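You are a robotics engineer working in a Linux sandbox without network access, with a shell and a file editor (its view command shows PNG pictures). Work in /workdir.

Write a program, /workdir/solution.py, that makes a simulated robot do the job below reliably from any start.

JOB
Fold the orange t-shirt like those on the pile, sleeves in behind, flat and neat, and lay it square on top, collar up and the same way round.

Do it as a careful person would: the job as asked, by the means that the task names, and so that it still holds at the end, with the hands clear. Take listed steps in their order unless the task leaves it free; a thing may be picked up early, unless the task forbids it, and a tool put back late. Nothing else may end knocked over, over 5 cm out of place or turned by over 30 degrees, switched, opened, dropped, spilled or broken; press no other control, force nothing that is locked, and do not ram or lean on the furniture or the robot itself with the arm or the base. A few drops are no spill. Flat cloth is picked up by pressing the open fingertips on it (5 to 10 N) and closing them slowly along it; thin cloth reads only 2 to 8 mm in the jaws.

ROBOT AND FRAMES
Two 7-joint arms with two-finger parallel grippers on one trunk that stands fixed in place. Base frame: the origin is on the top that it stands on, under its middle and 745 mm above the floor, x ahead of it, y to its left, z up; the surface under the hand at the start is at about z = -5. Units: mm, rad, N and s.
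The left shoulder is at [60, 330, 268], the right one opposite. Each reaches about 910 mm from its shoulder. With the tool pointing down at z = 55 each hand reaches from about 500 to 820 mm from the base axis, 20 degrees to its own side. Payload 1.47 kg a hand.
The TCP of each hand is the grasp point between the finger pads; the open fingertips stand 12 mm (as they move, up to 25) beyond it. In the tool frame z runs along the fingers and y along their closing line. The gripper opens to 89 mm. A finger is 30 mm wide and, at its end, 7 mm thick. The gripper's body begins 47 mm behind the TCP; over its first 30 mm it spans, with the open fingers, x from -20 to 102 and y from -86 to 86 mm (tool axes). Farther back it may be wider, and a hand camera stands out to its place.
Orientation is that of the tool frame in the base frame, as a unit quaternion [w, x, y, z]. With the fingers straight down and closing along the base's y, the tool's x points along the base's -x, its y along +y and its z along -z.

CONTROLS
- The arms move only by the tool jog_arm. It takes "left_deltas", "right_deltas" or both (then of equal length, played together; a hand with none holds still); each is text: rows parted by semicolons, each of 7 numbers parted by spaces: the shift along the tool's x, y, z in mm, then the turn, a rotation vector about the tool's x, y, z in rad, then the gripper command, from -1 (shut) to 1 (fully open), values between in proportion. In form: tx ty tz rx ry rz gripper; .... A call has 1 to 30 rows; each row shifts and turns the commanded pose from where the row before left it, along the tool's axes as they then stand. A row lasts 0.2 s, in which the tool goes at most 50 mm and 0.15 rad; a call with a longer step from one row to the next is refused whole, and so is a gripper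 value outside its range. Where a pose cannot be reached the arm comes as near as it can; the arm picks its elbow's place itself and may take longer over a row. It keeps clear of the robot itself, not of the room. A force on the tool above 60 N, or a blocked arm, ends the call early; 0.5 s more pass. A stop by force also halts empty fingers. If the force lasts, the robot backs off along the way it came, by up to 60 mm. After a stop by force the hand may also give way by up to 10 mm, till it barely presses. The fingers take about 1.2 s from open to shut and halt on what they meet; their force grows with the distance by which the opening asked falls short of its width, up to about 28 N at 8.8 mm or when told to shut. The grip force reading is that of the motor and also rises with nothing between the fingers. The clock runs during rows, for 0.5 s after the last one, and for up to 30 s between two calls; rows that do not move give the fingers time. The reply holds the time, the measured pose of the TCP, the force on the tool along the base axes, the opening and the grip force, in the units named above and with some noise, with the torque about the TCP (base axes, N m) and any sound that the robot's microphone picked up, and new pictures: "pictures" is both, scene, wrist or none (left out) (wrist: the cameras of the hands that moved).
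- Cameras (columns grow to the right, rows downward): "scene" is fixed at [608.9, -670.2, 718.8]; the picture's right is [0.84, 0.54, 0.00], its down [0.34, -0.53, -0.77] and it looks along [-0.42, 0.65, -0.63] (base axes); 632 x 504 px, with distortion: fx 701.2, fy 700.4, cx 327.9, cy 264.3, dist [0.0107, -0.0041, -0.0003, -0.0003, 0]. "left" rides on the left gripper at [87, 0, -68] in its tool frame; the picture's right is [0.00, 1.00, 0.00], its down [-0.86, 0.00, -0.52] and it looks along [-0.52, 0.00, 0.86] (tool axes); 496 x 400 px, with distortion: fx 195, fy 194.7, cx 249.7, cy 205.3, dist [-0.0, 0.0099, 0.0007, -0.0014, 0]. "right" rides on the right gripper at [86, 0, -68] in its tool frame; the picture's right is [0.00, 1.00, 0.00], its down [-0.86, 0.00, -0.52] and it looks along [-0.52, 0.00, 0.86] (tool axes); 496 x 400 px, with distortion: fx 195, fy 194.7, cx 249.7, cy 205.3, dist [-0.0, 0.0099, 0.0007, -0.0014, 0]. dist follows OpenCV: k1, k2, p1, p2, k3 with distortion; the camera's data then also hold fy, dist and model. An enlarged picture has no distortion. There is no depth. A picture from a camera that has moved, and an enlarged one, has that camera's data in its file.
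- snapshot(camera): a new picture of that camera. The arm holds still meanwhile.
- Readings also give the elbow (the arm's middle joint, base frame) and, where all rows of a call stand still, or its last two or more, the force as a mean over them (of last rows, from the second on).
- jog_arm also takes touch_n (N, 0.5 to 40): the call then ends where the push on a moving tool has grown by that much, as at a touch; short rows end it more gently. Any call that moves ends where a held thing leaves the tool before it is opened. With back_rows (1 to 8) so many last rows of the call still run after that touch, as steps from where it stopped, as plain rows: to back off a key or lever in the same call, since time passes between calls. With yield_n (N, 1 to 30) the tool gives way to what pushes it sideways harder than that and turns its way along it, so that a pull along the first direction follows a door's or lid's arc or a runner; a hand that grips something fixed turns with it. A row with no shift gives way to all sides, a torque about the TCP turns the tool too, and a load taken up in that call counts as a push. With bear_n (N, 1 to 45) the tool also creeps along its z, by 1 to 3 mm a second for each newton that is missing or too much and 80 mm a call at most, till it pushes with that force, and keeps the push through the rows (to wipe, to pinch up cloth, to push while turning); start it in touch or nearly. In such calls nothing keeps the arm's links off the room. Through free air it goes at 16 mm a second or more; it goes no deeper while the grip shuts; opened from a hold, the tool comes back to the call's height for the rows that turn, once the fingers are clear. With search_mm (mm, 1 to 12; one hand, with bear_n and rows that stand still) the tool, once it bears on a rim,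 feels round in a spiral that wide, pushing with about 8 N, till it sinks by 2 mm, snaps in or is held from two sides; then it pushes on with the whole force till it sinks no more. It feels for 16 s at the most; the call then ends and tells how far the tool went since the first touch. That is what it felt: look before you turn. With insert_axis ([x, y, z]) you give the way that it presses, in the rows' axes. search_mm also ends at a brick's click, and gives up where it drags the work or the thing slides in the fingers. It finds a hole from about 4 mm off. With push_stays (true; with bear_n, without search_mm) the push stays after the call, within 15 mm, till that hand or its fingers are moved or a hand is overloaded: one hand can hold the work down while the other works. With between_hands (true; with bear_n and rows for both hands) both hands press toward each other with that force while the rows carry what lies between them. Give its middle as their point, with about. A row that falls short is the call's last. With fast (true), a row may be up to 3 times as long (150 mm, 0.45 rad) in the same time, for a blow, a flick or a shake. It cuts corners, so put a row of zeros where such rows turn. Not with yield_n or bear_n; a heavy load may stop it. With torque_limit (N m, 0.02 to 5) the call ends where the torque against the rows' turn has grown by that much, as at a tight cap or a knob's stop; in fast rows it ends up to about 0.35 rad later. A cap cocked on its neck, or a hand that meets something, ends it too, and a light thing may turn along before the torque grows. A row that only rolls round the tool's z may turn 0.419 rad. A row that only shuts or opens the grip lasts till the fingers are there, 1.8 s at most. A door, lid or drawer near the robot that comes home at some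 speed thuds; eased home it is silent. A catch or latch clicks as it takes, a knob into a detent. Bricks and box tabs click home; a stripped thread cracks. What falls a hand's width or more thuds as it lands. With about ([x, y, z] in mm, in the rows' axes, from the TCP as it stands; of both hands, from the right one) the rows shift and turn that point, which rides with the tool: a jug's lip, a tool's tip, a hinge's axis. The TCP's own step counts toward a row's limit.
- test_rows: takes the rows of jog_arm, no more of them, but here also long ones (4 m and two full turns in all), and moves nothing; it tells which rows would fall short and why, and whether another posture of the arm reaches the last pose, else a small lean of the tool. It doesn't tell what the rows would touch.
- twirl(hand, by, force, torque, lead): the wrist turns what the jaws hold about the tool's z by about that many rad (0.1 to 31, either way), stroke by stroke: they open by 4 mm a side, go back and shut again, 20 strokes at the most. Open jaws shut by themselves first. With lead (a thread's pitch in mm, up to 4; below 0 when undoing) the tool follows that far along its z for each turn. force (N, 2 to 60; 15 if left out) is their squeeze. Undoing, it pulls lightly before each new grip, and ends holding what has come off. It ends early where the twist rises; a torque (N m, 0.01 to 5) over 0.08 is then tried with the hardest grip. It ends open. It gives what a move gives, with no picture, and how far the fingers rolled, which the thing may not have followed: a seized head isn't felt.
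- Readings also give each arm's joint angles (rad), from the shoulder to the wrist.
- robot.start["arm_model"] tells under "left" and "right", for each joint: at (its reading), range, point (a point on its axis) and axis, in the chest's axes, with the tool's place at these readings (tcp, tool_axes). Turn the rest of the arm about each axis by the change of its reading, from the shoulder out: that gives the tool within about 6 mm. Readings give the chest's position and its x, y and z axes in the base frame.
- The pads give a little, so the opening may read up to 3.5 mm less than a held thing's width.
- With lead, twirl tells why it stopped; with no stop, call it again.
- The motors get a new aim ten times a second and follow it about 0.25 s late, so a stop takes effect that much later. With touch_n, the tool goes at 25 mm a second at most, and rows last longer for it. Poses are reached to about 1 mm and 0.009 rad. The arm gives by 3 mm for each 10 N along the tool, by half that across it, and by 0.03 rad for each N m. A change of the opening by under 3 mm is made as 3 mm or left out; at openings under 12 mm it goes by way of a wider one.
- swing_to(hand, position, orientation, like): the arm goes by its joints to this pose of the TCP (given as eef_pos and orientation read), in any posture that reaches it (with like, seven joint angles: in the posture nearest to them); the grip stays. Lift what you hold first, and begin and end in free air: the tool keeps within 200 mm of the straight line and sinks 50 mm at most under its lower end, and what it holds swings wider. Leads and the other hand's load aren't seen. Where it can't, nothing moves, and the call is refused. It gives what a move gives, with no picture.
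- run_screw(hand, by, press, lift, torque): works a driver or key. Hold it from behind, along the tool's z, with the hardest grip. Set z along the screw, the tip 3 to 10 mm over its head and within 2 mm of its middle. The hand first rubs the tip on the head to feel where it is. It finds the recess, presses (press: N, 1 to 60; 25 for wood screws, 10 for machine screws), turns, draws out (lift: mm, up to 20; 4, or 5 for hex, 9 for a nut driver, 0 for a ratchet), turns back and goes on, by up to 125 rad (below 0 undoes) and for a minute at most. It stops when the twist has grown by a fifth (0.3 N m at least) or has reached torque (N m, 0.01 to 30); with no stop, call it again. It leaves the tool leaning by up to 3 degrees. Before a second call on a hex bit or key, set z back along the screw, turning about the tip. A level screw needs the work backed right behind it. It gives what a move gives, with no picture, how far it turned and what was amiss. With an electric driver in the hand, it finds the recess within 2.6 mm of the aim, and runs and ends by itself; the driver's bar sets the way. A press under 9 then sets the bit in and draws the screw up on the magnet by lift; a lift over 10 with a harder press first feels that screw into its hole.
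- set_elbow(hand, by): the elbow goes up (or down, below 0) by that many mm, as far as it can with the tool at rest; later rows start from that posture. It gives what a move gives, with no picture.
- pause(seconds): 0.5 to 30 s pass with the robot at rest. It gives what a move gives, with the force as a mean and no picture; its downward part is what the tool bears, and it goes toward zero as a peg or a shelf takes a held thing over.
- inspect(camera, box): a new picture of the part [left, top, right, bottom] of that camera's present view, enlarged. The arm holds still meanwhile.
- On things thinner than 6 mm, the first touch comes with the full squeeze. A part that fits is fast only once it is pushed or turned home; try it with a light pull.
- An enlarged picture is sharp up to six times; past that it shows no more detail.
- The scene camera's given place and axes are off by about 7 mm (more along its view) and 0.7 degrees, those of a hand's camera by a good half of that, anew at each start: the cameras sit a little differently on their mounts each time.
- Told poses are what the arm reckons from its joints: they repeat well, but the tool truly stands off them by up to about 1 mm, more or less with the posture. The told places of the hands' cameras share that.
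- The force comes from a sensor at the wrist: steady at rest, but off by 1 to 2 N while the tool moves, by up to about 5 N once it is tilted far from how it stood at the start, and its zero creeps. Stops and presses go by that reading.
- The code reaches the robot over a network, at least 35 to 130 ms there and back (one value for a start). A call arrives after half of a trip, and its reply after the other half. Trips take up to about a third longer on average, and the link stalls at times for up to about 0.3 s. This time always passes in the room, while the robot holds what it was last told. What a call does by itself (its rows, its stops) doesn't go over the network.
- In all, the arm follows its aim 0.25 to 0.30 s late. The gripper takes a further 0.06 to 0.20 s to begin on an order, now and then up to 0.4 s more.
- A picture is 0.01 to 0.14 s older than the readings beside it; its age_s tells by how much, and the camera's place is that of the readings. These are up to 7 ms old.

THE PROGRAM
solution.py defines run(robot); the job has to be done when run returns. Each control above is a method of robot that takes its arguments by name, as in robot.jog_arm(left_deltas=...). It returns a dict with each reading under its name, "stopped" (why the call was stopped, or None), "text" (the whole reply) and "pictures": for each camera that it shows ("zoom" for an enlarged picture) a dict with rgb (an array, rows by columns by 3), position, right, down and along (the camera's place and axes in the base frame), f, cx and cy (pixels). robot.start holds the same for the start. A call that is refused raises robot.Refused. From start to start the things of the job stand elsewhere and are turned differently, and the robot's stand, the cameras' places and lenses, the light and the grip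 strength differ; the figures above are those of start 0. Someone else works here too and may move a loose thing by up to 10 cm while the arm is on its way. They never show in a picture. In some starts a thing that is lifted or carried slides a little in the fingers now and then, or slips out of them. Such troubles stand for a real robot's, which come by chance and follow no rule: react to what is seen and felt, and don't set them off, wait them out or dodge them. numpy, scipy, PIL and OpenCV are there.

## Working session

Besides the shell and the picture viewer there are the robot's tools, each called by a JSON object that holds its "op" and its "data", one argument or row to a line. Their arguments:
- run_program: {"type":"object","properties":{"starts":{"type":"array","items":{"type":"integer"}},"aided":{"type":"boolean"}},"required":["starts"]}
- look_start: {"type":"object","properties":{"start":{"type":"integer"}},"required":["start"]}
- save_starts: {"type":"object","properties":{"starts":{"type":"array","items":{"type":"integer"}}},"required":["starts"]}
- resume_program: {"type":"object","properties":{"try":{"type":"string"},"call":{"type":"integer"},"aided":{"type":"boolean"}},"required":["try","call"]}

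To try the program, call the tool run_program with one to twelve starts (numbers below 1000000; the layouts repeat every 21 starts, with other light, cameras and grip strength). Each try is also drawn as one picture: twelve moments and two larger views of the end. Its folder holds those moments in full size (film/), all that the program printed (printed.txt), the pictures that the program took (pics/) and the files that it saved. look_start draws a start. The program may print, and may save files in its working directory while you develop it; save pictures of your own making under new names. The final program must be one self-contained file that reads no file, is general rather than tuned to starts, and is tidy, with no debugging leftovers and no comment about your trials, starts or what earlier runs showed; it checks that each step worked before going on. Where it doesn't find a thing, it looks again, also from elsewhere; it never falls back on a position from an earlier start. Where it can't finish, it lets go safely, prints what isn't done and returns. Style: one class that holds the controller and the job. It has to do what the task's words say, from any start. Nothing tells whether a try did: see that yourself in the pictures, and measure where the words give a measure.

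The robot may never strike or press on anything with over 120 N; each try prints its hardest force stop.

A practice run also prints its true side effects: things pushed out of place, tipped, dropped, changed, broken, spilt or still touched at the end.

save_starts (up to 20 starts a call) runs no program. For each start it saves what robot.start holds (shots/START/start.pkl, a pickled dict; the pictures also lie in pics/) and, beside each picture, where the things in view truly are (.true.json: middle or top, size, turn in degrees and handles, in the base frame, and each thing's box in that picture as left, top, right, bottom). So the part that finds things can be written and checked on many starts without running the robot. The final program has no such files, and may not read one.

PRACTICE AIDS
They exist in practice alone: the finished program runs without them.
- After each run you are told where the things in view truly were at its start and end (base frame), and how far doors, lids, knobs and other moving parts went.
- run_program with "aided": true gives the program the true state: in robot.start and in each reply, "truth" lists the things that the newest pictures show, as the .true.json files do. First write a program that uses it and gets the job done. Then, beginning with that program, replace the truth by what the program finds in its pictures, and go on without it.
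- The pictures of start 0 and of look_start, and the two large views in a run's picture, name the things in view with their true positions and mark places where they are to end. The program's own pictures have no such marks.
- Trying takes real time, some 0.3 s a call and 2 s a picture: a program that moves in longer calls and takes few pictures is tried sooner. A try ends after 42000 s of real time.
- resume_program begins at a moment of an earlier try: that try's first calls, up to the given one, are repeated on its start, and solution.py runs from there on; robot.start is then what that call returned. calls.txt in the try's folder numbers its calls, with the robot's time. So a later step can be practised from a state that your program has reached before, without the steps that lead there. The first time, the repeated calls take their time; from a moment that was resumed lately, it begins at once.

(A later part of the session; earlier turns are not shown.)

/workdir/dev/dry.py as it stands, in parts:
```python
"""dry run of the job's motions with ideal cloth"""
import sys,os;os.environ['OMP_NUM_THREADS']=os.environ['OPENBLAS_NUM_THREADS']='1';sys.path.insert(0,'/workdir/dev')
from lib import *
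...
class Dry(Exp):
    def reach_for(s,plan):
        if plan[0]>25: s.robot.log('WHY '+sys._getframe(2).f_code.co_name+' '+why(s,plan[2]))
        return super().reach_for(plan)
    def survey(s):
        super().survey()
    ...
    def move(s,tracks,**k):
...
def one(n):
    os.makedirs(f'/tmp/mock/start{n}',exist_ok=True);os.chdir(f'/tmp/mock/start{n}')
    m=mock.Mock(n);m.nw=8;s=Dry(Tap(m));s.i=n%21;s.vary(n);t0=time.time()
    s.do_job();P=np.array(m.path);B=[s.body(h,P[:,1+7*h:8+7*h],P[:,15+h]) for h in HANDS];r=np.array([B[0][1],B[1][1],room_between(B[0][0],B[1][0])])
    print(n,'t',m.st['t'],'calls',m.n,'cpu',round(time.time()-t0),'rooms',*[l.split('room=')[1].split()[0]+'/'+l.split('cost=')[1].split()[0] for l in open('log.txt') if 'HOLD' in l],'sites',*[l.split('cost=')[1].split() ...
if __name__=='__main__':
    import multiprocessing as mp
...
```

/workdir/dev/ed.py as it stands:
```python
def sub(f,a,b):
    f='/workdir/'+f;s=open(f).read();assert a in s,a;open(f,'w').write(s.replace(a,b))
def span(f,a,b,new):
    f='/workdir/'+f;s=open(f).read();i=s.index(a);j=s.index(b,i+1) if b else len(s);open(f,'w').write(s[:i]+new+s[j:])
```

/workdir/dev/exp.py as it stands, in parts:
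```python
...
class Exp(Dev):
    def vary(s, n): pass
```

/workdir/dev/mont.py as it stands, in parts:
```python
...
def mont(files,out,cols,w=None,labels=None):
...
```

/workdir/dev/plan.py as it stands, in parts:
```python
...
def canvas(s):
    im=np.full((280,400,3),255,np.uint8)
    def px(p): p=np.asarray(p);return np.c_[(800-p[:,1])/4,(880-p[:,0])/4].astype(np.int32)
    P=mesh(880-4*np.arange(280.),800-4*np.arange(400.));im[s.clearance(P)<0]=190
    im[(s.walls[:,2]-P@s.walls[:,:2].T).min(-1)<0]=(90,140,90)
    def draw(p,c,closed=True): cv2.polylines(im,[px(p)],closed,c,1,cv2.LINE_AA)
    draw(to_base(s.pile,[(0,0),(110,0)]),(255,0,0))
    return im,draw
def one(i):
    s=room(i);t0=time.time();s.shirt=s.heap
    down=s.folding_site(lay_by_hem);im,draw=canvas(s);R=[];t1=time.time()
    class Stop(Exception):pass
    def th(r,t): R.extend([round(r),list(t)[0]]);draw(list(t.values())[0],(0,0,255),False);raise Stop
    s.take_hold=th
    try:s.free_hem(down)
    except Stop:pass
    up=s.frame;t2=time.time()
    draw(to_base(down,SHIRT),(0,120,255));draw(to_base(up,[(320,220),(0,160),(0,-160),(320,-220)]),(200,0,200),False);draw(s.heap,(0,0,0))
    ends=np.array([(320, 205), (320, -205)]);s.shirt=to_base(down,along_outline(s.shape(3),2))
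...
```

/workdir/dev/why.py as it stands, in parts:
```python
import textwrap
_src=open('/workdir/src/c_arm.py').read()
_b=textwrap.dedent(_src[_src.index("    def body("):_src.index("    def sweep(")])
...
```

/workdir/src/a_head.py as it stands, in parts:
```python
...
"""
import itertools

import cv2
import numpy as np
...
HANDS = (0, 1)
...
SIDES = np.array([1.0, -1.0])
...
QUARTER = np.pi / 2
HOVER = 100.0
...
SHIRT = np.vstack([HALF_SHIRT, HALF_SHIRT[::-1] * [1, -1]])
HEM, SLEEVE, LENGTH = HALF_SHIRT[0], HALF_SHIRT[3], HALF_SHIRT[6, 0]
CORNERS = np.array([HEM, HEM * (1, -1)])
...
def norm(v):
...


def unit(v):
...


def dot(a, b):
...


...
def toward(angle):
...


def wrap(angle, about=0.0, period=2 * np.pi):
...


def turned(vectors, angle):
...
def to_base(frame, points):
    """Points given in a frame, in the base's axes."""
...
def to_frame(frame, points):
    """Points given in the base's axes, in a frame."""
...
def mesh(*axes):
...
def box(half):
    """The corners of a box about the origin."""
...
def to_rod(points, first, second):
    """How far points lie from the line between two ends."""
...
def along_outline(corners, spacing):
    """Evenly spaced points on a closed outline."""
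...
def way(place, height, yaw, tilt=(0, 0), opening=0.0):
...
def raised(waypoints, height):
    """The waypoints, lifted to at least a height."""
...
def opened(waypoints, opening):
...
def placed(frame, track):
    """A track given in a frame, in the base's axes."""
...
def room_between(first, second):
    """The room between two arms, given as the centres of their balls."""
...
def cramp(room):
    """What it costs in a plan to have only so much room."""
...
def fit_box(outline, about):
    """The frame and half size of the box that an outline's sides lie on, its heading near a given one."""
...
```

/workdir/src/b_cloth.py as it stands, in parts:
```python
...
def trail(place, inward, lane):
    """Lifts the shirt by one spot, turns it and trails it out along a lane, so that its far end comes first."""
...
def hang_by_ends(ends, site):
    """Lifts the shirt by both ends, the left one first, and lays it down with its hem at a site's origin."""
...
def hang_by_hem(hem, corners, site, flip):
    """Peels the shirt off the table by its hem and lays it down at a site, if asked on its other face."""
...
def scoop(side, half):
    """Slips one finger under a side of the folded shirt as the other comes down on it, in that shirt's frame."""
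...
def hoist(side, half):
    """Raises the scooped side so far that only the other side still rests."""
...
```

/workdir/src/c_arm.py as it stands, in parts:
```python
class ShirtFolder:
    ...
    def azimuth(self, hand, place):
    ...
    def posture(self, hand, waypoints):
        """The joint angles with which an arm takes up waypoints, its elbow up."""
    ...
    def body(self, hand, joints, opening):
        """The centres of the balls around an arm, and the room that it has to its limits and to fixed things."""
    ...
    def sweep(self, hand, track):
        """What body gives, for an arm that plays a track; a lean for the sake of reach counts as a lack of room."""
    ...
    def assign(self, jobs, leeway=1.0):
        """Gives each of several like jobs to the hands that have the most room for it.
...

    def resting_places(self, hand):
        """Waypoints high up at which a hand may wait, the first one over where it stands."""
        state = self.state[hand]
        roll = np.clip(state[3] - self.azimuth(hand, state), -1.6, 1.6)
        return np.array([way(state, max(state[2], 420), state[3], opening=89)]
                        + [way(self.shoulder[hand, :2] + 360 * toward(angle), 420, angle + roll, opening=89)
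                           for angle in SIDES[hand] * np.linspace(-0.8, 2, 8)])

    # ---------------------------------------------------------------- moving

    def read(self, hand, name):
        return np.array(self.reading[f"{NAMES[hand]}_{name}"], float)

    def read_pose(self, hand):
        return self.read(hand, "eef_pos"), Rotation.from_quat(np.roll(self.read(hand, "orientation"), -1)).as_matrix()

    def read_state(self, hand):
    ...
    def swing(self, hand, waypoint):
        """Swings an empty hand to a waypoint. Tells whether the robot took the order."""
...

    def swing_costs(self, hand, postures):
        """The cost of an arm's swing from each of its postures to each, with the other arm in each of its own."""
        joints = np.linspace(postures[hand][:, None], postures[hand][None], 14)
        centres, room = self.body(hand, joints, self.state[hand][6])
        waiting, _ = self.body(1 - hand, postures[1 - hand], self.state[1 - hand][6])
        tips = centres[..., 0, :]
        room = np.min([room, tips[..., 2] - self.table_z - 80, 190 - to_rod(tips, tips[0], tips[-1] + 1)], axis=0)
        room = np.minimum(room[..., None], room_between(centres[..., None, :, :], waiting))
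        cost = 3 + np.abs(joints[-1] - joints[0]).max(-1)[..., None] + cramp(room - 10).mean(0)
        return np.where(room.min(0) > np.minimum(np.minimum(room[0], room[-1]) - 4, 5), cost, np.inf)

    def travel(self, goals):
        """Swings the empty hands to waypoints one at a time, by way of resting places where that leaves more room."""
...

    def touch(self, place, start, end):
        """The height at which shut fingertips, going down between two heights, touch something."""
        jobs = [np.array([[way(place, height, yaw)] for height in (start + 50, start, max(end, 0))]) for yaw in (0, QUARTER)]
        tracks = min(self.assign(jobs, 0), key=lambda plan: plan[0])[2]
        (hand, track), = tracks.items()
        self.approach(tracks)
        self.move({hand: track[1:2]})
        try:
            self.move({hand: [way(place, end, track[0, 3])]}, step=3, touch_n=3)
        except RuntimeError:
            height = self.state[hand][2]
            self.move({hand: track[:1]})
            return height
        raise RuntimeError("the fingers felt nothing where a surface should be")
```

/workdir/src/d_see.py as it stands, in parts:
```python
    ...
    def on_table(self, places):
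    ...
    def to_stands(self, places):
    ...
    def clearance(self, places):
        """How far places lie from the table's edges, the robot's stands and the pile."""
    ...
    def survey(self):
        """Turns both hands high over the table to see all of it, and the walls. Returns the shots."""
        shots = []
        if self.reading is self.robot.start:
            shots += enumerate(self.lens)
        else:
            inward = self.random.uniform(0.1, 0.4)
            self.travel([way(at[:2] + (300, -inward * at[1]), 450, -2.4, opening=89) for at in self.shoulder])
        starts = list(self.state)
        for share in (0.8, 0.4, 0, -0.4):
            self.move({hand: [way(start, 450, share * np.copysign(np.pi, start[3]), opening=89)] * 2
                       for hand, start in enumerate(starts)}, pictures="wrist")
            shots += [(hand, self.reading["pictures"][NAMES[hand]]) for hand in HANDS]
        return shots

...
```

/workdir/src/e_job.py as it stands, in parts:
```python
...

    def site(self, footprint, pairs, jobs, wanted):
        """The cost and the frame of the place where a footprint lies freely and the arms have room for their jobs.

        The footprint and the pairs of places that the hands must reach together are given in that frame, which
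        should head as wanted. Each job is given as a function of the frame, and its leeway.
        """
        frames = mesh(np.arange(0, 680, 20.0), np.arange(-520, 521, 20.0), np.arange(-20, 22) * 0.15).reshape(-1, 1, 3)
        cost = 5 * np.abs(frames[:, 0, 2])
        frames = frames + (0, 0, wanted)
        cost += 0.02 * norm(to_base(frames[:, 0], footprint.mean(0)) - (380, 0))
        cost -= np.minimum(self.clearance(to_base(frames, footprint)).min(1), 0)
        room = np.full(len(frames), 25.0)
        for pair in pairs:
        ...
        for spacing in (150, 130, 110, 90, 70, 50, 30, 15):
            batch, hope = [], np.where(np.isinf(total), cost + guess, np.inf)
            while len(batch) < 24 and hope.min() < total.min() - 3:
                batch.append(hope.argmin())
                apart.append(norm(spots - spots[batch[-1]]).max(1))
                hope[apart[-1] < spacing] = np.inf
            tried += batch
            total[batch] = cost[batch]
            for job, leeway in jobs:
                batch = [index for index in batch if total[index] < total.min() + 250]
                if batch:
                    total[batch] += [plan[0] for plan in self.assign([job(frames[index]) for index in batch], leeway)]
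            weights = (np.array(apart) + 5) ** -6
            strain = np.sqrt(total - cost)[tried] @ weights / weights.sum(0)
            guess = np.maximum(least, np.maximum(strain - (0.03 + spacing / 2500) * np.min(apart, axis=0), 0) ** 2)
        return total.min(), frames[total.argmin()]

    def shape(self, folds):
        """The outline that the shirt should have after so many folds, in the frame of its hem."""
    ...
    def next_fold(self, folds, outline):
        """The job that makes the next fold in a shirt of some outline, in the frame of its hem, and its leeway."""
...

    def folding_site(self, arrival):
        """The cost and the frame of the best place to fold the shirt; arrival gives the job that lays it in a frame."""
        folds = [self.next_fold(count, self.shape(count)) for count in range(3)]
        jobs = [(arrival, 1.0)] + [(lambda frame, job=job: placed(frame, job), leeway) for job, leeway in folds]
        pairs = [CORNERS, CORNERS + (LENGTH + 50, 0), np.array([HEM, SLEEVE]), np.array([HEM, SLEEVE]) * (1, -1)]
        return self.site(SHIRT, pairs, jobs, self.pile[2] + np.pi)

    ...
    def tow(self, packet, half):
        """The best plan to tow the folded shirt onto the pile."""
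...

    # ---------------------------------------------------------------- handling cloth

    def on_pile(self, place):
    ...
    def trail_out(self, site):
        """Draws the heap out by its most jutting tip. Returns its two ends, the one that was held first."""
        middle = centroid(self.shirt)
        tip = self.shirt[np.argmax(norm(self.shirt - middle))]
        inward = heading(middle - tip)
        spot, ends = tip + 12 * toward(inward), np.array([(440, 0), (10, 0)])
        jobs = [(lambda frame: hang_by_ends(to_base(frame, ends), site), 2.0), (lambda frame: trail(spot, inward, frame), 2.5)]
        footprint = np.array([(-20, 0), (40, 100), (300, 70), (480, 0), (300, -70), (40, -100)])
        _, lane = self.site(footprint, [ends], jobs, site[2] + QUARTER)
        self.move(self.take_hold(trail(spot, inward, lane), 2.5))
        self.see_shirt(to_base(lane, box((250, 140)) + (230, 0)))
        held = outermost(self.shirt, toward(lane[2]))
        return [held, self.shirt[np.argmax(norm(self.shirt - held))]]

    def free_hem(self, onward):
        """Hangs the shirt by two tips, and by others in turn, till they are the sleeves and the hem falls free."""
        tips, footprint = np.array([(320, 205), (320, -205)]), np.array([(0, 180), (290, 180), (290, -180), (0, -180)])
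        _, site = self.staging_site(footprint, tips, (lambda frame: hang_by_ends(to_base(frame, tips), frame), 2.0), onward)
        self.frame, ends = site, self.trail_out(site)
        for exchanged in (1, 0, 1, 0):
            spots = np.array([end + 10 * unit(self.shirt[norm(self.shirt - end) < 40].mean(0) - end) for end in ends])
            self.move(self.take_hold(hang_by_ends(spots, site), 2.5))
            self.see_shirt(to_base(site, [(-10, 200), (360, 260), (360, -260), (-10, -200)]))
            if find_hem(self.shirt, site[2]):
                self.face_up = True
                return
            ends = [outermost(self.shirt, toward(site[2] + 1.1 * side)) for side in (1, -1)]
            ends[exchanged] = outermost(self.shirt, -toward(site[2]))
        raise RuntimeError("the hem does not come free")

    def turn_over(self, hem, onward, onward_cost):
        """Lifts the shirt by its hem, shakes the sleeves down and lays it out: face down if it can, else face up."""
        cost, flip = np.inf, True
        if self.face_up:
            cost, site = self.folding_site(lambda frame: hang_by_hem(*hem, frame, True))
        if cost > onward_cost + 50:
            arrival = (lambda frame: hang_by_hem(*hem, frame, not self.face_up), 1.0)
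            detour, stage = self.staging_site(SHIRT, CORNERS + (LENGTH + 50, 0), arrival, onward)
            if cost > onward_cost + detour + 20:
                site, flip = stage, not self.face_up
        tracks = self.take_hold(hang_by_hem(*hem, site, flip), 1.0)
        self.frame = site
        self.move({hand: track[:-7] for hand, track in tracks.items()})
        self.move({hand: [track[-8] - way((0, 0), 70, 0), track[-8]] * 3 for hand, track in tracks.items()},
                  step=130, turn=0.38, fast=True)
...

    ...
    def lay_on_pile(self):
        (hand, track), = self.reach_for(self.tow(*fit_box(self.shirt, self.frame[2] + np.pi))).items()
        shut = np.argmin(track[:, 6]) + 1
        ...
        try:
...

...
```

```bash
cd /tmp/mock; for i in $(seq 0 19); do grep -H WHY start$i/log.txt | sed 's/.log.txt.*WHY//'; done; echo; sed -n 1,200p start2/log.txt | cut -c1-230 | sed -n 44,60p; grep -m1 -B6 TROUBLE start6/log.txt | cut -c1-230; head -9 start15/log.txt | cut -c1-230
```

```text
start0 logged 
start1 turn_over L:other8@43/51=-2 L:lean0@45/51=-0 L:wall18@31/51=10
start1 fold_once L:mast12@2/21=11 L:bracket8@2/21=13 R:lean0@2/21=15
start1 fold_once L:other6@12/21=1 L:bracket6@2/21=7
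start1 logged R:lean0@2/45=-30 R:lim3@18/45=4
start3 fold_once L:bracket6@3/21=8 L:lim3@2/21=8 R:lean0@2/21=14 R:lim3@2/21=18
start3 logged R:other12@45/48=5 R:lim3@13/48=6
start4 fold_once arms6-8@2/21=7 L:wall6@17/21=19
start4 logged R:mast19@39/55=14 R:wall11@20/55=15 R:lim3@41/55=16 R:own6@54/55=18
start5 free_hem R:bracket1@22/31=3 R:foot0@24/31=4 R:mast15@25/31=6
start5 logged L:table3@2/44=16
start7 fold_once arms8-6@3/22=4
start7 logged 
start8 fold_once L:lim3@2/21=6 L:bracket6@3/21=8
start8 logged R:lean0@46/47=-27 R:lim3@1/47=12
start9 fold_once arms6-8@6/21=7
start9 logged R:lim3@23/45=16
start10 fold_once arms6-8@3/21=5
start10 logged R:other12@44/47=-15 R:wall20@0/47=-1 R:lim3@2/47=3
start11 fold_once R:foot1@2/21=6 R:bracket6@2/21=8 R:lim3@2/21=9
start11 fold_once arms8-6@6/21=1 L:other2@0/21=17
start11 logged 
start12 turn_over cloth=15 R:lean0@2/46=15 R:own3@2/46=16 R:lim3@2/46=19
start13 logged L:wall20@42/45=9 L:lim3@22/45=13
start14 fold_once R:other8@1/21=-4
start14 fold_once L:lim6@0/21=0 L:wall20@6/21=0 L:own6@0/21=1 L:lean0@2/21=6
start14 logged 
start15 turn_over L:lim3@2/41=12 L:wall8@37/41=14 R:foot3@2/41=15 R:bracket6@2/41=20
start17 logged L:lean0@44/45=-14
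start18 fold_once L:lean0@17/21=7 arms8-6@0/21=8 L:lim3@15/21=8
start18 logged L:other11@44/47=1
start19 logged R:other11@52/55=18

#37 [19s t=64.5]   swing<swing<travel<approach<reach_for  324 99 120 o=27.999399999999998 F=0 0 0 q=0.7 -0.2 0.0 2.6 0.0 0.7 -0.4 | 534 -289 120 o=27.999399999999998 F=0 0 0 q=0.1 0.2 0.0 2.2 0.0 0.8 1.2
#38 [19s t=65.8]   move<move<take_hold<free_hem  324 99 23 o=27.999399999999998 F=0 0 0 q=0.7 0.1 -0.0 2.7 0.0 0.4 -0.4 | 534 -289 23 o=27.999399999999998 F=0 0 0 q=0.1 0.4 0.0 2.2 0.0 0.5 1.2
#39 [19s t=67.3]   move<move<take_hold<free_hem  324 99 23 o=4.5 F=0 0 0 q=0.7 0.1 -0.0 2.7 0.0 0.4 -0.4 | 534 -289 23 o=4.5 F=0 0 0 q=0.1 0.4 0.0 2.2 0.0 0.5 1.2
#40 [19s t=73.8]   move<move<free_hem  379 105 58 o=4.5 F=0 0 0 q=0.6 0.1 -0.0 2.5 0.0 0.5 -0.5 | 581 -267 58 o=4.5 F=0 0 0 q=0.1 0.4 -0.0 2.0 0.0 0.7 1.2
#41 [19s t=75.7]   move<move<free_hem  432 134 134 o=40.00105 F=0 0 0 q=0.6 -0.0 -0.1 2.4 -0.0 0.8 -0.6 | 633 -238 134 o=40.00105 F=0 0 0 q=0.2 0.5 -0.0 1.7 0.0 1.0 1.2
#42 [20s t=77.7]   swing<swing<travel<approach<look  311 72 440 o=40.00105 F=0 0 0 q=0.8 -0.3 0.0 1.8 0.0 1.7 -0.6 | 633 -238 134 o=40.00105 F=0 0 0 q=0.2 0.5 -0.0 1.7 0.0 1.0 1.2
#43 [20s t=79.7]   swing<swing<travel<approach<look  311 588 440 o=40.00105 F=0 0 0 q=-0.8 -0.3 0.0 1.8 0.0 1.7 -0.6 | 633 -238 134 o=40.00105 F=0 0 0 q=0.2 0.5 -0.0 1.7 0.0 1.0 1.2
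#43 [20s t=79.7] TIGHT [-214.  129.  390.]
#44 [20s t=81.7]   swing<swing<travel<approach<look  -90 657 440 o=40.00105 F=0 0 0 q=-2.0 -0.3 0.0 1.8 0.0 1.7 -0.6 | 633 -238 134 o=40.00105 F=0 0 0 q=0.2 0.5 -0.0 1.7 0.0 1.0 1.2
#45 [20s t=83.7]   swing<swing<travel<approach<look  -90 657 440 o=40.00105 F=0 0 0 q=-2.0 -0.3 0.0 1.8 0.0 1.7 -0.6 | 397 -36 489 o=40.00105 F=0 0 0 q=0.9 0.1 0.0 1.1 -0.3 2.0 1.8
#46 [20s t=84.4]   move<move<travel<approach<look  -90 657 440 o=89.0 F=0 0 0 q=-2.0 -0.3 0.0 1.8 0.0 1.7 -0.6 | 397 -36 489 o=89.0 F=0 0 0 q=0.9 0.1 0.0 1.1 -0.3 2.0 1.8
#47 [20s t=84.4]   look<look<see_shirt<free_hem  -90 657 440 o=89.0 F=0 0 0 q=-2.0 -0.3 0.0 1.8 0.0 1.7 -0.6 | 397 -36 489 o=89.0 F=0 0 0 q=0.9 0.1 0.0 1.1 -0.3 2.0 1.8
#47 [28s t=84.4] SITE folding_site cost=72 [ 600.   -240.      2.89] 9s
#47 [29s t=84.4] HOLD room=21 cost=6 0:[194.0, -71.0] yaw=-1.1 tilt=0.01,0.30 j3=0.0 1:[330.0, -325.0] yaw=2.0 tilt=0.00,0.50 j3=0.0
#48 [29s t=85.1]   move<move<travel<approach<reach_for  -90 657 440 o=30.001900000000003 F=0 0 0 q=-2.0 -0.3 0.0 1.8 0.0 1.7 -0.6 | 397 -36 489 o=30.001900000000003 F=0 0 0 q=0.9 0.1 0.0 1.1 -0.3 2.0 1.8
#49 [29s t=87.1]   swing<swing<travel<approach<reach_for  311 588 440 o=30.001900000000003 F=0 0 0 q=-0.8 -0.3 0.0 1.8 0.0 1.7 -0.6 | 397 -36 489 o=30.001900000000003 F=0 0 0 q=0.9 0.1 0.0 1.1 -0.3 2.0 1.8
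#49 [29s t=87.1] TIGHT [-214.  172.  335.]
#21 [5s t=31.2]   swing<swing<travel<approach<look  400 25 440 o=89.0 F=0 0 0 q=0.7 0.0 0.0 1.4 -0.0 1.7 0.7 | 147 -125 489 o=89.0 F=0 0 0 q=1.5 -0.6 0.0 1.8 -0.3 2.1 1.9
#22 [5s t=31.2]   look<look<see_shirt<spread<fold_and_stac  400 25 440 o=89.0 F=0 0 0 q=0.7 0.0 0.0 1.4 -0.0 1.7 0.7 | 147 -125 489 o=89.0 F=0 0 0 q=1.5 -0.6 0.0 1.8 -0.3 2.1 1.9
#22 [13s t=31.2] SITE staging_site cost=29 [420.     0.     4.03] 7s
#22 [13s t=31.2] SITE trail_out cost=2 [240.  120.    5.6] 1s
#22 [13s t=31.2] HOLD room=51 cost=0 1:[315.0, -101.0] yaw=0.4 tilt=0.00,0.00 j3=0.0
#23 [13s t=31.9]   move<move<travel<approach<reach_for  400 25 440 o=89.0 F=0 0 0 q=0.7 0.0 0.0 1.4 -0.0 1.7 0.7 | 147 -125 489 o=27.999399999999998 F=0 0 0 q=1.5 -0.6 0.0 1.8 -0.3 2.1 1.9
#23 [14s t=31.9] TROUBLE free_hem: there is no free way for the arms
#1 [0s t=1.9]   move<move<survey<survey<get_ready  460 -34 470 o=89.0 F=0 0 0 q=0.7 0.3 0.1 1.0 -0.0 1.8 -1.8 | 379 -516 470 o=89.0 F=0 0 0 q=-1.0 -0.3 0.4 1.6 0.1 1.8 1.9
#2 [0s t=4.8]   move<move<survey<survey<get_ready  460 -34 470 o=89.0 F=0 0 0 q=0.8 0.3 -0.1 1.0 0.0 1.8 -0.5 | 379 -516 470 o=89.0 F=0 0 0 q=-0.8 -0.3 0.2 1.6 0.1 1.8 0.7
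#3 [0s t=7.7]   move<move<survey<survey<get_ready  460 -34 470 o=89.0 F=0 0 0 q=0.9 0.3 -0.2 1.0 0.1 1.8 0.7 | 379 -516 470 o=89.0 F=0 0 0 q=-0.7 -0.3 0.1 1.6 0.0 1.8 -0.6
#4 [0s t=10.6]   move<move<survey<survey<get_ready  460 -34 470 o=89.0 F=0 0 0 q=1.0 0.3 -0.3 1.0 0.1 1.8 1.9 | 379 -516 470 o=89.0 F=0 0 0 q=-0.5 -0.3 -0.0 1.6 -0.0 1.8 -1.8
#5 [0s t=11.3]   move<move<travel<approach<touch  460 -34 470 o=89.0 F=0 0 0 q=1.0 0.3 -0.3 1.0 0.1 1.8 1.9 | 379 -516 470 o=4.5 F=0 0 0 q=-0.5 -0.3 -0.0 1.6 -0.0 1.8 -1.8
#6 [0s t=13.3]   swing<swing<travel<approach<touch  311 72 440 o=89.0 F=0 0 0 q=0.8 -0.3 0.0 1.8 -0.0 1.7 1.6 | 379 -516 470 o=4.5 F=0 0 0 q=-0.5 -0.3 -0.0 1.6 -0.0 1.8 -1.8
#7 [0s t=15.3]   swing<swing<travel<approach<touch  311 588 440 o=89.0 F=0 0 0 q=-0.8 -0.3 0.0 1.8 -0.0 1.7 1.6 | 379 -516 470 o=4.5 F=0 0 0 q=-0.5 -0.3 -0.0 1.6 -0.0 1.8 -1.8
#7 [0s t=15.3] TIGHT [-208.  208.  395.]
#8 [0s t=17.3]   swing<swing<travel<approach<touch  -90 657 440 o=89.0 F=0 0 0 q=-2.0 -0.3 0.0 1.8 -0.0 1.7 1.6 | 379 -516 470 o=4.5 F=0 0 0 q=-0.5 -0.3 -0.0 1.6 -0.0 1.8 -1.8
```

```bash
cd /workdir && cat > /tmp/e3.py <<'EOF'
import sys;sys.path.insert(0,'/workdir/dev')
from ed import *
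C='src/c_arm.py'
span(C,"    def resting_places(","    # ---------------------------------------------------------------- moving",'''    def stops(self, hand, goal):
        """Waypoints for a hand's swings: where it stands, its goal, and places high up where it may wait."""
        state = self.state[hand]
        roll = np.clip(goal[3] - self.azimuth(hand, goal), -1.6, 1.6)
        return np.array([state, goal, raised(goal, 300), way(state, max(state[2], 420), state[3])]
                        + [way(self.shoulder[hand, :2] + 280 * toward(angle), 420, angle + roll)
                           for angle in SIDES[hand] * np.linspace(-1.2, 2, 9)])

''')
span(C,"    def swing_costs(","    def touch(",'''    def swing_rooms(self, hand, postures):
        """The room along an arm's swing from each of its postures to each, with the other arm in each of its own."""
        centres, room = self.body(hand, np.linspace(postures[hand][:, None], postures[hand][None], 14), self.state[hand][6])
        waiting, _ = self.body(1 - hand, postures[1 - hand], self.state[1 - hand][6])
        tips = centres[..., :2, :].mean(-2)
        room = np.min([room, tips[..., 2] - self.table_z - 80, 200 - to_rod(tips, tips[0], tips[-1] + 1)], axis=0)
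        return np.minimum(room[..., None], room_between(centres[..., None, :, :], waiting))

    def approach(self, tracks):
        """Swings the empty hands in turn to the starts of their tracks; a hand without one gets out of the way."""
        goals = [tracks[hand][0] if hand in tracks else state for hand, state in enumerate(self.state)]
        self.settle([opened(raised(state, HOVER), min(state[6], goal[6])) for state, goal in zip(self.state, goals)])
        stops = [self.stops(hand, goals[hand]) for hand in HANDS]
        postures = [np.vstack([self.read(hand, "joint angles"), self.posture(hand, stops[hand][1:])]) for hand in HANDS]
        count = len(stops[0])
        start, end, other = np.indices((count,) * 3)
        costs, final = np.full((count ** 2 + 1,) * 2, np.inf), []
        for hand, (stride, other_stride) in enumerate(((count, 1), (1, count))):
            room, turn = self.swing_rooms(hand, postures), np.abs(postures[hand][:, None] - postures[hand]).max(-1)
            free = room.min(0) > min(room[0, 0, 0, 0] - 5, -10)
            costs[start * stride + other * other_stride, end * stride + other * other_stride] = np.where(
                free, 3 + turn[..., None] + cramp(room - 10).mean(0) + cramp(room).max(0), np.inf)
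            if hand in tracks:
                final.append(np.where(turn[1] < 0.03, 1, np.inf))
            else:
                waiting, _ = self.body(hand, postures[hand], self.state[hand][6])
                between = room_between(self.sweep(1 - hand, tracks[1 - hand])[0][:, None], waiting).min(0)
                final.append(np.where((stops[hand][:, 2] > 400) & (between > 0), 5 * cramp(between / 3), np.inf))
        costs[:-1, -1] = np.add.outer(*final).ravel()
        here = 0
        while (onward := dijkstra(costs.T, indices=count ** 2, return_predecessors=True)[1][here]) != count ** 2:
            if onward < 0:
                raise RuntimeError("there is no free way for the arms")
            hand = int(onward // count == here // count)
            if self.swing(hand, stops[hand][divmod(onward, count)[hand]]):
                here = onward
            else:
                costs[here, onward] = np.inf
        self.settle([opened(state, goal[6]) for state, goal in zip(self.state, goals)])

    def settle(self, waypoints):
        """Moves each hand to a waypoint close by, unless it is there."""
        tracks = {hand: [waypoints[hand]] for hand in HANDS if norm(waypoints[hand] - self.state[hand]) > 4}
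        if tracks:
            self.move(tracks)

''')
sub('src/d_see.py',"self.travel([way(at[:2] + (300, -inward * at[1]), 450, -2.4, opening=89) for at in self.shoulder])",
"""self.approach({hand: way(at[:2] + (300, -inward * at[1]), 450, -2.4, opening=89)[None]
                           for hand, at in enumerate(self.shoulder)})""")
E='src/e_job.py'
sub(E,"def site(self, footprint, pairs, jobs, wanted):","def site(self, footprint, pairs, tests, wanted):")
sub(E,"should head as wanted. Each job is given as a function of the frame, and its leeway.","should head as wanted. Each test tells what one of the jobs costs in each of several frames.")
sub(E,"            for job, leeway in jobs:\n","            for test in tests:\n")
sub(E,"total[batch] += [plan[0] for plan in self.assign([job(frames[index]) for index in batch], leeway)]","total[batch] += test(frames[batch])")
span(E,"    def folding_site(","    # ---------------------------------------------------------------- handling cloth",'''    def trial(self, job, leeway):
        """The test for a site that plans a job, which is given as a function of the frame."""
        return lambda frames: [plan[0] for plan in self.assign([job(frame) for frame in frames], leeway)]

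    def folding_site(self, arrival):
        """The cost and the frame of the best place to fold the shirt; arrival gives the job that lays it in a frame."""
        folds = [self.next_fold(count, self.shape(count)) for count in range(3)]
        tests = [self.trial(arrival, 1.0), *(self.trial(partial(placed, track=job), leeway) for job, leeway in folds),
                 lambda frames: [plan[0] for plan in self.tows(frames, self.shape(3), 4)]]
        pairs = [CORNERS, CORNERS + (LENGTH + 50, 0), np.array([HEM, SLEEVE]), np.array([HEM, SLEEVE]) * (1, -1)]
        return self.site(SHIRT, pairs, tests, self.pile[2] + np.pi)

    def staging_site(self, footprint, pair, arrival, onward):
        """The cost and the frame of the best place to lay the shirt face up, to be turned over onto the onward site."""
        tests = [arrival, self.trial(lambda frame: hang_by_hem(frame, to_base(frame, CORNERS), onward, True), 0.7)]
        return self.site(footprint, [CORNERS, pair], tests, onward[2] + np.pi)

    def tow_routes(self, packet, half, side, turn):
        """Ways to tow the folded shirt onto the pile by one side: the cost, its frames, and how far it has climbed."""
        share = np.linspace(0, 1, 11)[:, None]
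        out, tail = side * QUARTER, np.array([(along, -side * half[1]) for along in (-half[0], 0, half[0])])
        bends = [np.zeros(2)] + [length * toward(angle) for length in (120, 260) for angle in (0, 1.2, -1.2, 2.2, -2.2)]
        pull, push, run_up = (np.array(choices)[:, None] for choices in zip(*itertools.product(bends, bends, ([0], [70]))))
        first, goal = to_base(packet, tail[1]), to_base(self.pile, tail[1] - (0, 6 * side))
        last = goal - run_up * toward(self.pile[2] + out)
        path = ((1 - share) ** 3 * first + 3 * share * (1 - share) ** 2 * (first + turned(pull, packet[2] + out))
                + 3 * share ** 2 * (1 - share) * (last - turned(push, self.pile[2] + out)) + share ** 3 * last)
        angles = packet[2] + turn * np.r_[share[:, 0], 1]
        frames = np.insert(np.insert(path, len(share), goal, axis=1) - turned(tail[1], angles), 2, angles, axis=2)
        tails = to_base(frames[:, :, None], tail)
        steps = turned(np.diff(tails, axis=1), -(angles[1:, None] + angles[:-1, None]) / 2 - out)
        to_pile = self.to_pile(tails).min(2)
        cover = to_base(frames[:, 1:, None], along_outline(box((half[0], 70)) + tail[1] + (0, 70 * side), 50))
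        room = np.minimum(self.to_stands(cover).min((1, 2)) - 15, self.on_table(tails[:, 1:]).min((1, 2)) + 15)
        pushed, skidded = np.maximum(-steps[..., 0], 0).sum((1, 2)), np.abs(steps[..., 1]).mean(2)
        cost = (2 * np.maximum(-room, 0) + 0.5 * pushed + 0.02 * np.abs(steps).sum((1, 2, 3))
                + dot(skidded, 0.05 + 0.6 * (to_pile[:, 1:] < 30)) + abs(turn) * (5 + 40 * np.mean(to_pile < 30, 1)))
        return zip(cost, frames, np.clip(1 - to_pile / 70, 0, 1))

    def tows(self, hems, outline, variety):
        """For each of several frames, the best plan to tow a folded shirt of some outline from there onto the pile."""
        middle, half = fit_box(outline, np.pi)
        points, step_up = to_frame(middle, outline), way((0, 0), self.pile_height + 2, 0)
        waist, costs, jobs = points[np.abs(points[:, 0] - 10) < 15, 1], [], []
        for hem, side in itertools.product(hems, (1, -1)):
            packet = np.r_[to_base(hem, middle[:2]), hem[2] + middle[2]]
            grip, lift = scoop(side, (side * waist).max()), hoist(side, (side * waist).max())
            rise, least = np.vstack([grip, lift[:-1]]), wrap(self.pile[2] - packet[2])
            routes = sorted([*self.tow_routes(packet, half, side, least),
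                             *self.tow_routes(packet, half, side, least - np.copysign(2 * np.pi, least))],
                            key=lambda route: route[0])
            for rank in range(variety):
                cost, frames, climbed = routes[rank + 200 * rank ** 3 // variety ** 3]
                costs.append(cost)
                jobs.append(np.vstack([placed(packet, rise) + self.on_pile(packet[:2]) * step_up,
                                       [placed(frame, lift[-1]) for frame in frames] + np.outer(climbed, step_up),
                                       placed(np.r_[to_base(self.pile, (0, 7 * side)), frames[-1, 2]], rise[::-1]) + step_up]))
        plans = self.assign([job[:, None] for job in jobs], 0)
        totals = np.add(costs, [plan[0] for plan in plans])
        return [(totals[best], *plans[best][1:])
                for best in totals.reshape(len(hems), -1).argmin(1) + 2 * variety * np.arange(len(hems))]

''')
sub(E,"self.tow(*fit_box(self.shirt, self.frame[2] + np.pi))","self.tows([self.frame], to_frame(self.frame, self.shirt), 50)[0]")
sub(E,"""        jobs = [(lambda frame: hang_by_ends(to_base(frame, ends), site), 2.0), (lambda frame: trail(spot, inward, frame), 2.5)]
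""","""        tests = [self.trial(lambda frame: hang_by_ends(to_base(frame, ends), site), 2.0),
                 self.trial(partial(trail, spot, inward), 2.5)]
""")
sub(E,"self.site(footprint, [ends], jobs,","self.site(footprint, [ends], tests,")
sub(E,"""        _, site = self.staging_site(footprint, tips, (lambda frame: hang_by_ends(to_base(frame, tips), frame), 2.0), onward)
""","""        arrival = self.trial(lambda frame: hang_by_ends(to_base(frame, tips), frame), 2.0)
        _, site = self.staging_site(footprint, tips, arrival, onward)
""")
sub(E,"self.folding_site(lambda frame: hang_by_hem(*hem, frame, True))","self.folding_site(partial(hang_by_hem, *hem, flip=True))")
sub(E,"arrival = (lambda frame: hang_by_hem(*hem, frame, not self.face_up), 1.0)","arrival = self.trial(partial(hang_by_hem, *hem, flip=not self.face_up), 1.0)")
sub('src/a_head.py',"import itertools\n","import itertools\nfrom functools import partial\n")
Y='dev/dry.py'
sub(Y,"        return super().reach_for(plan)\n","        s.drawn.append((s.shirt,plan[2]))\n        return super().reach_for(plan)\n")
sub(Y,"s.vary(n);","s.vary(n);s.drawn=[];")
span(Y,"if __name__",None,'''    im=np.full((280,400,3),255,np.uint8)
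    def px(p): p=np.asarray(p);return np.c_[(800-p[:,1])/4,(880-p[:,0])/4].astype(np.int32)
    P=mesh(880-4*np.arange(280.),800-4*np.arange(400.));im[s.clearance(P)<0]=190
    im[(s.walls[:,2]-P@s.walls[:,:2].T).min(-1)<0]=(90,140,90)
    def draw(p,c,closed=True): cv2.polylines(im,[px(p)],closed,c,1,cv2.LINE_AA)
    draw(to_base(s.pile,[(0,0),(110,0)]),(255,0,0))
    for k,(o,t) in enumerate(s.drawn):
        if k<3 or k in(len(s.drawn)-1,len(s.drawn)-4): draw(o,[(0,0,0),(200,200,0),(200,0,200),(0,120,255)][min(k,3)])
    for h,t in t.items():
        draw(t,(0,160,0),False)
        for w in t[14:26]: draw(w[:2]+80*unit(w[4:6])+np.outer((110,-110),toward(w[3])),(100,200,100))
    return im
if __name__=='__main__':
    import multiprocessing as mp
    L=list(map(int,sys.argv[1:])) or range(20)
    mont(mp.Pool(2).map(one,L,1),'/workdir/dev/m.png',5,labels=list(map(str,L)))
''')
EOF
python3 /tmp/e3.py; dev/build.sh; time python3 dev/dry.py 2>&1 | grep -v "^Done" | tail -50; cd /tmp/mock; for i in $(seq 0 19); do grep -H WHY start$i/log.txt | sed 's/.log.txt.*WHY//'; done
```

```text
1 t 177.8 calls 90 cpu 38 rooms 20/2 33/4 24/11 23/2 34/0 7/21 16/53 sites 207 45 15 231 least [-5. 24.  1.] [84. 23. 77.]
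0 t 173.0 calls 88 cpu 46 rooms 51/0 22/5 25/1 20/2 20/1 12/22 34/74 sites 118 9 4 109 least [22. 20. 11.] [36. 62. 73.]
2 t 169.5 calls 85 cpu 33 rooms 30/0 31/0 17/7 26/3 21/7 16/9 39/67 sites 106 17 4 114 least [17. 21. 20.] [44. 74. 63.]
Trouble in fold_and_stack: there is no free way for the arms.
Not done: the orange shirt does not lie neatly folded on the pile.
3 t 144.9 calls 76 cpu 28 rooms 19/10 28/2 11/14 6/25 19/2 8/20 sites 297 30 18 263 least [-3. 16.  9.] [52. 64. 76.]
4 t 168.7 calls 85 cpu 38 rooms 51/0 23/1 23/2 19/2 49/1 3/29 23/39 sites 78 6 1 92 least [22. 24. -3.] [51. 82. 70.]
5 t 169.5 calls 86 cpu 38 rooms 24/1 14/16 13/18 22/4 14/7 17/21 58/69 sites 225 46 16 297 153 least [8. 8. 2.] [18. 33. 23.]
6 t 175.7 calls 88 cpu 30 rooms 28/0 51/0 16/10 21/7 20/7 16/7 55/34 sites 91 22 3 91 least [16. 20. 22.] [45. 63. 75.]
7 t 173.9 calls 88 cpu 32 rooms 25/0 20/2 19/4 19/2 15/10 4/30 56/62 sites 186 14 5 191 least [20. 19.  3.] [47. 64. 77.]
call 63 left unreachable [254. 128.  86.] [ 3.    1.57 -1.67  2.9   1.31  1.24 -1.44]
Trouble in lay_on_pile: the arms have no room for the next step.
Trouble in fold_and_stack: the folded shirt came undone.
Not done: the orange shirt does not lie neatly folded on the pile.
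8 t 153.2 calls 83 cpu 39 rooms 51/0 22/3 13/10 13/16 21/9 20/5 -27/162 sites 255 21 6 265 least [-109.   16.   16.] [63. 44. 31.]
9 t 170.8 calls 87 cpu 43 rooms 51/0 22/2 23/2 28/0 23/3 6/26 25/31 sites 86 3 3 70 least [25. 22.  5.] [35. 60. 76.]
11 t 178.4 calls 91 cpu 45 rooms 25/2 19/2 21/2 21/2 6/21 12/34 47/62 sites 161 24 8 162 least [24. -3. -1.] [77. 68. 27.]
Trouble in fold_and_stack: there is no free way for the arms.
Not done: the orange shirt does not lie neatly folded on the pile.
12 t 128.7 calls 66 cpu 31 rooms 44/0 20/1 2/30 14/12 19/5 sites 316 68 6 325 least [10. 11. 37.] [52. 45. 43.]
Trouble in free_hem: there is no free way for the arms.
Trouble in free_hem: there is no free way for the arms.
Trouble in free_hem: there is no free way for the arms.
Trouble in turn_over: there is no free way for the arms.
Trouble in turn_over: the arms have no room for the next step.
Trouble in turn_over: there is no free way for the arms.
Trouble in fold_and_stack: the shirt does not come to lie flat on its face.
Not done: the orange shirt does not lie neatly folded on the pile.
10 t 186.5 calls 102 cpu 85 rooms 21/1 23/0 21/1 25/0 22/1 19/12 -26/134 51/0 32/0 24/14 sites 220 33 5 30 3 30 2 35 2 240 171 32 1 226 least [25.  9. 17.] [45. 32. 36.]
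13 t 167.7 calls 85 cpu 48 rooms 21/5 20/2 16/10 23/8 4/32 2/33 40/40 sites 141 24 9 131 least [-8.  6. 16.] [45. 62. 74.]
Trouble in free_hem: there is no free way for the arms.
Trouble in free_hem: there is no free way for the arms.
Trouble in free_hem: there is no free way for the arms.
14 t 190.2 calls 101 cpu 77 rooms 23/1 27/0 28/0 19/5 8/14 -0/28 15/16 9/24 2/65 53/62 sites 362 290 78 308 81 300 87 256 23 356 least [ 3.  0. -1.] [86. 57. 88.]
15 t 173.0 calls 87 cpu 35 rooms 34/0 23/7 14/6 19/6 5/17 1/69 31/63 sites 271 42 16 228 least [-5.  6. -1.] [65. 74. 77.]
17 t 170.2 calls 87 cpu 35 rooms 35/0 27/0 21/1 9/18 26/0 8/23 54/27 sites 97 8 1 90 least [ 7. 21.  8.] [53. 46. 76.]
call 66 right unreachable [ 456. -222.  130.] [-2.25  0.03  2.15  2.55 -1.93 -0.34  3.  ]
16 t 176.0 calls 89 cpu 57 rooms 22/2 23/1 24/6 19/3 21/6 11/25 17/103 sites 159 26 5 170 least [21. -0.  8.] [26. 66. 77.]
Trouble in get_ready: there is no free way for the arms.
Trouble in lay_on_pile: there is no free way for the arms.
Trouble in fold_and_stack: the folded shirt came undone.
Not done: the orange shirt does not lie neatly folded on the pile.
18 t 183.9 calls 101 cpu 42 rooms 31/0 21/1 18/5 27/2 25/2 7/31 1/78 sites 178 16 4 177 least [  9. -62.   7.] [63. 24. 93.]
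19 t 175.2 calls 88 cpu 40 rooms 20/2 16/9 15/10 10/23 12/9 15/7 19/41 sites 289 59 29 243 least [14. 12. 13.] [55. 33. 44.]
start0 logged 
start1 logged R:lean0@2/45=16
start2 logged 
start4 fold_once arms6-8@3/21=3
start4 logged 
start5 logged 
start6 logged 
start7 fold_once arms8-6@5/22=4
start7 logged 
start8 logged R:lean0@44/45=-27 R:lim3@13/45=8
start9 fold_once arms6-8@3/21=6
start9 logged 
start10 turn_over cloth=-26 arms6-16@25/50=13 R:wall18@30/50=14
start11 fold_once arms8-6@6/21=12
start11 logged 
start12 turn_over R:lim3@45/51=2 R:lean0@2/51=3 R:own3@1/51=12
start13 fold_once R:bracket6@2/21=4
start13 fold_once R:lean0@2/21=2 R:lim3@2/21=3 arms23-12@17/21=17
start13 logged 
start14 turn_over cloth=-0
start14 fold_once arms8-6@6/21=2 L:wall20@19/21=5 L:bracket8@3/21=5
start14 logged 
start15 fold_once arms6-8@5/21=1 L:lim3@2/21=4 R:bracket8@2/21=6 L:lean0@2/21=12
start15 logged 
start16 logged R:lim3@24/51=17
start17 logged 
start18 fold_once arms6-8@6/21=7 L:wall11@16/21=15
start18 logged L:other11@42/45=1
start19 logged R:other11@42/45=19
real	7m18.837s
user	13m2.142s
sys	1m3.846s
```

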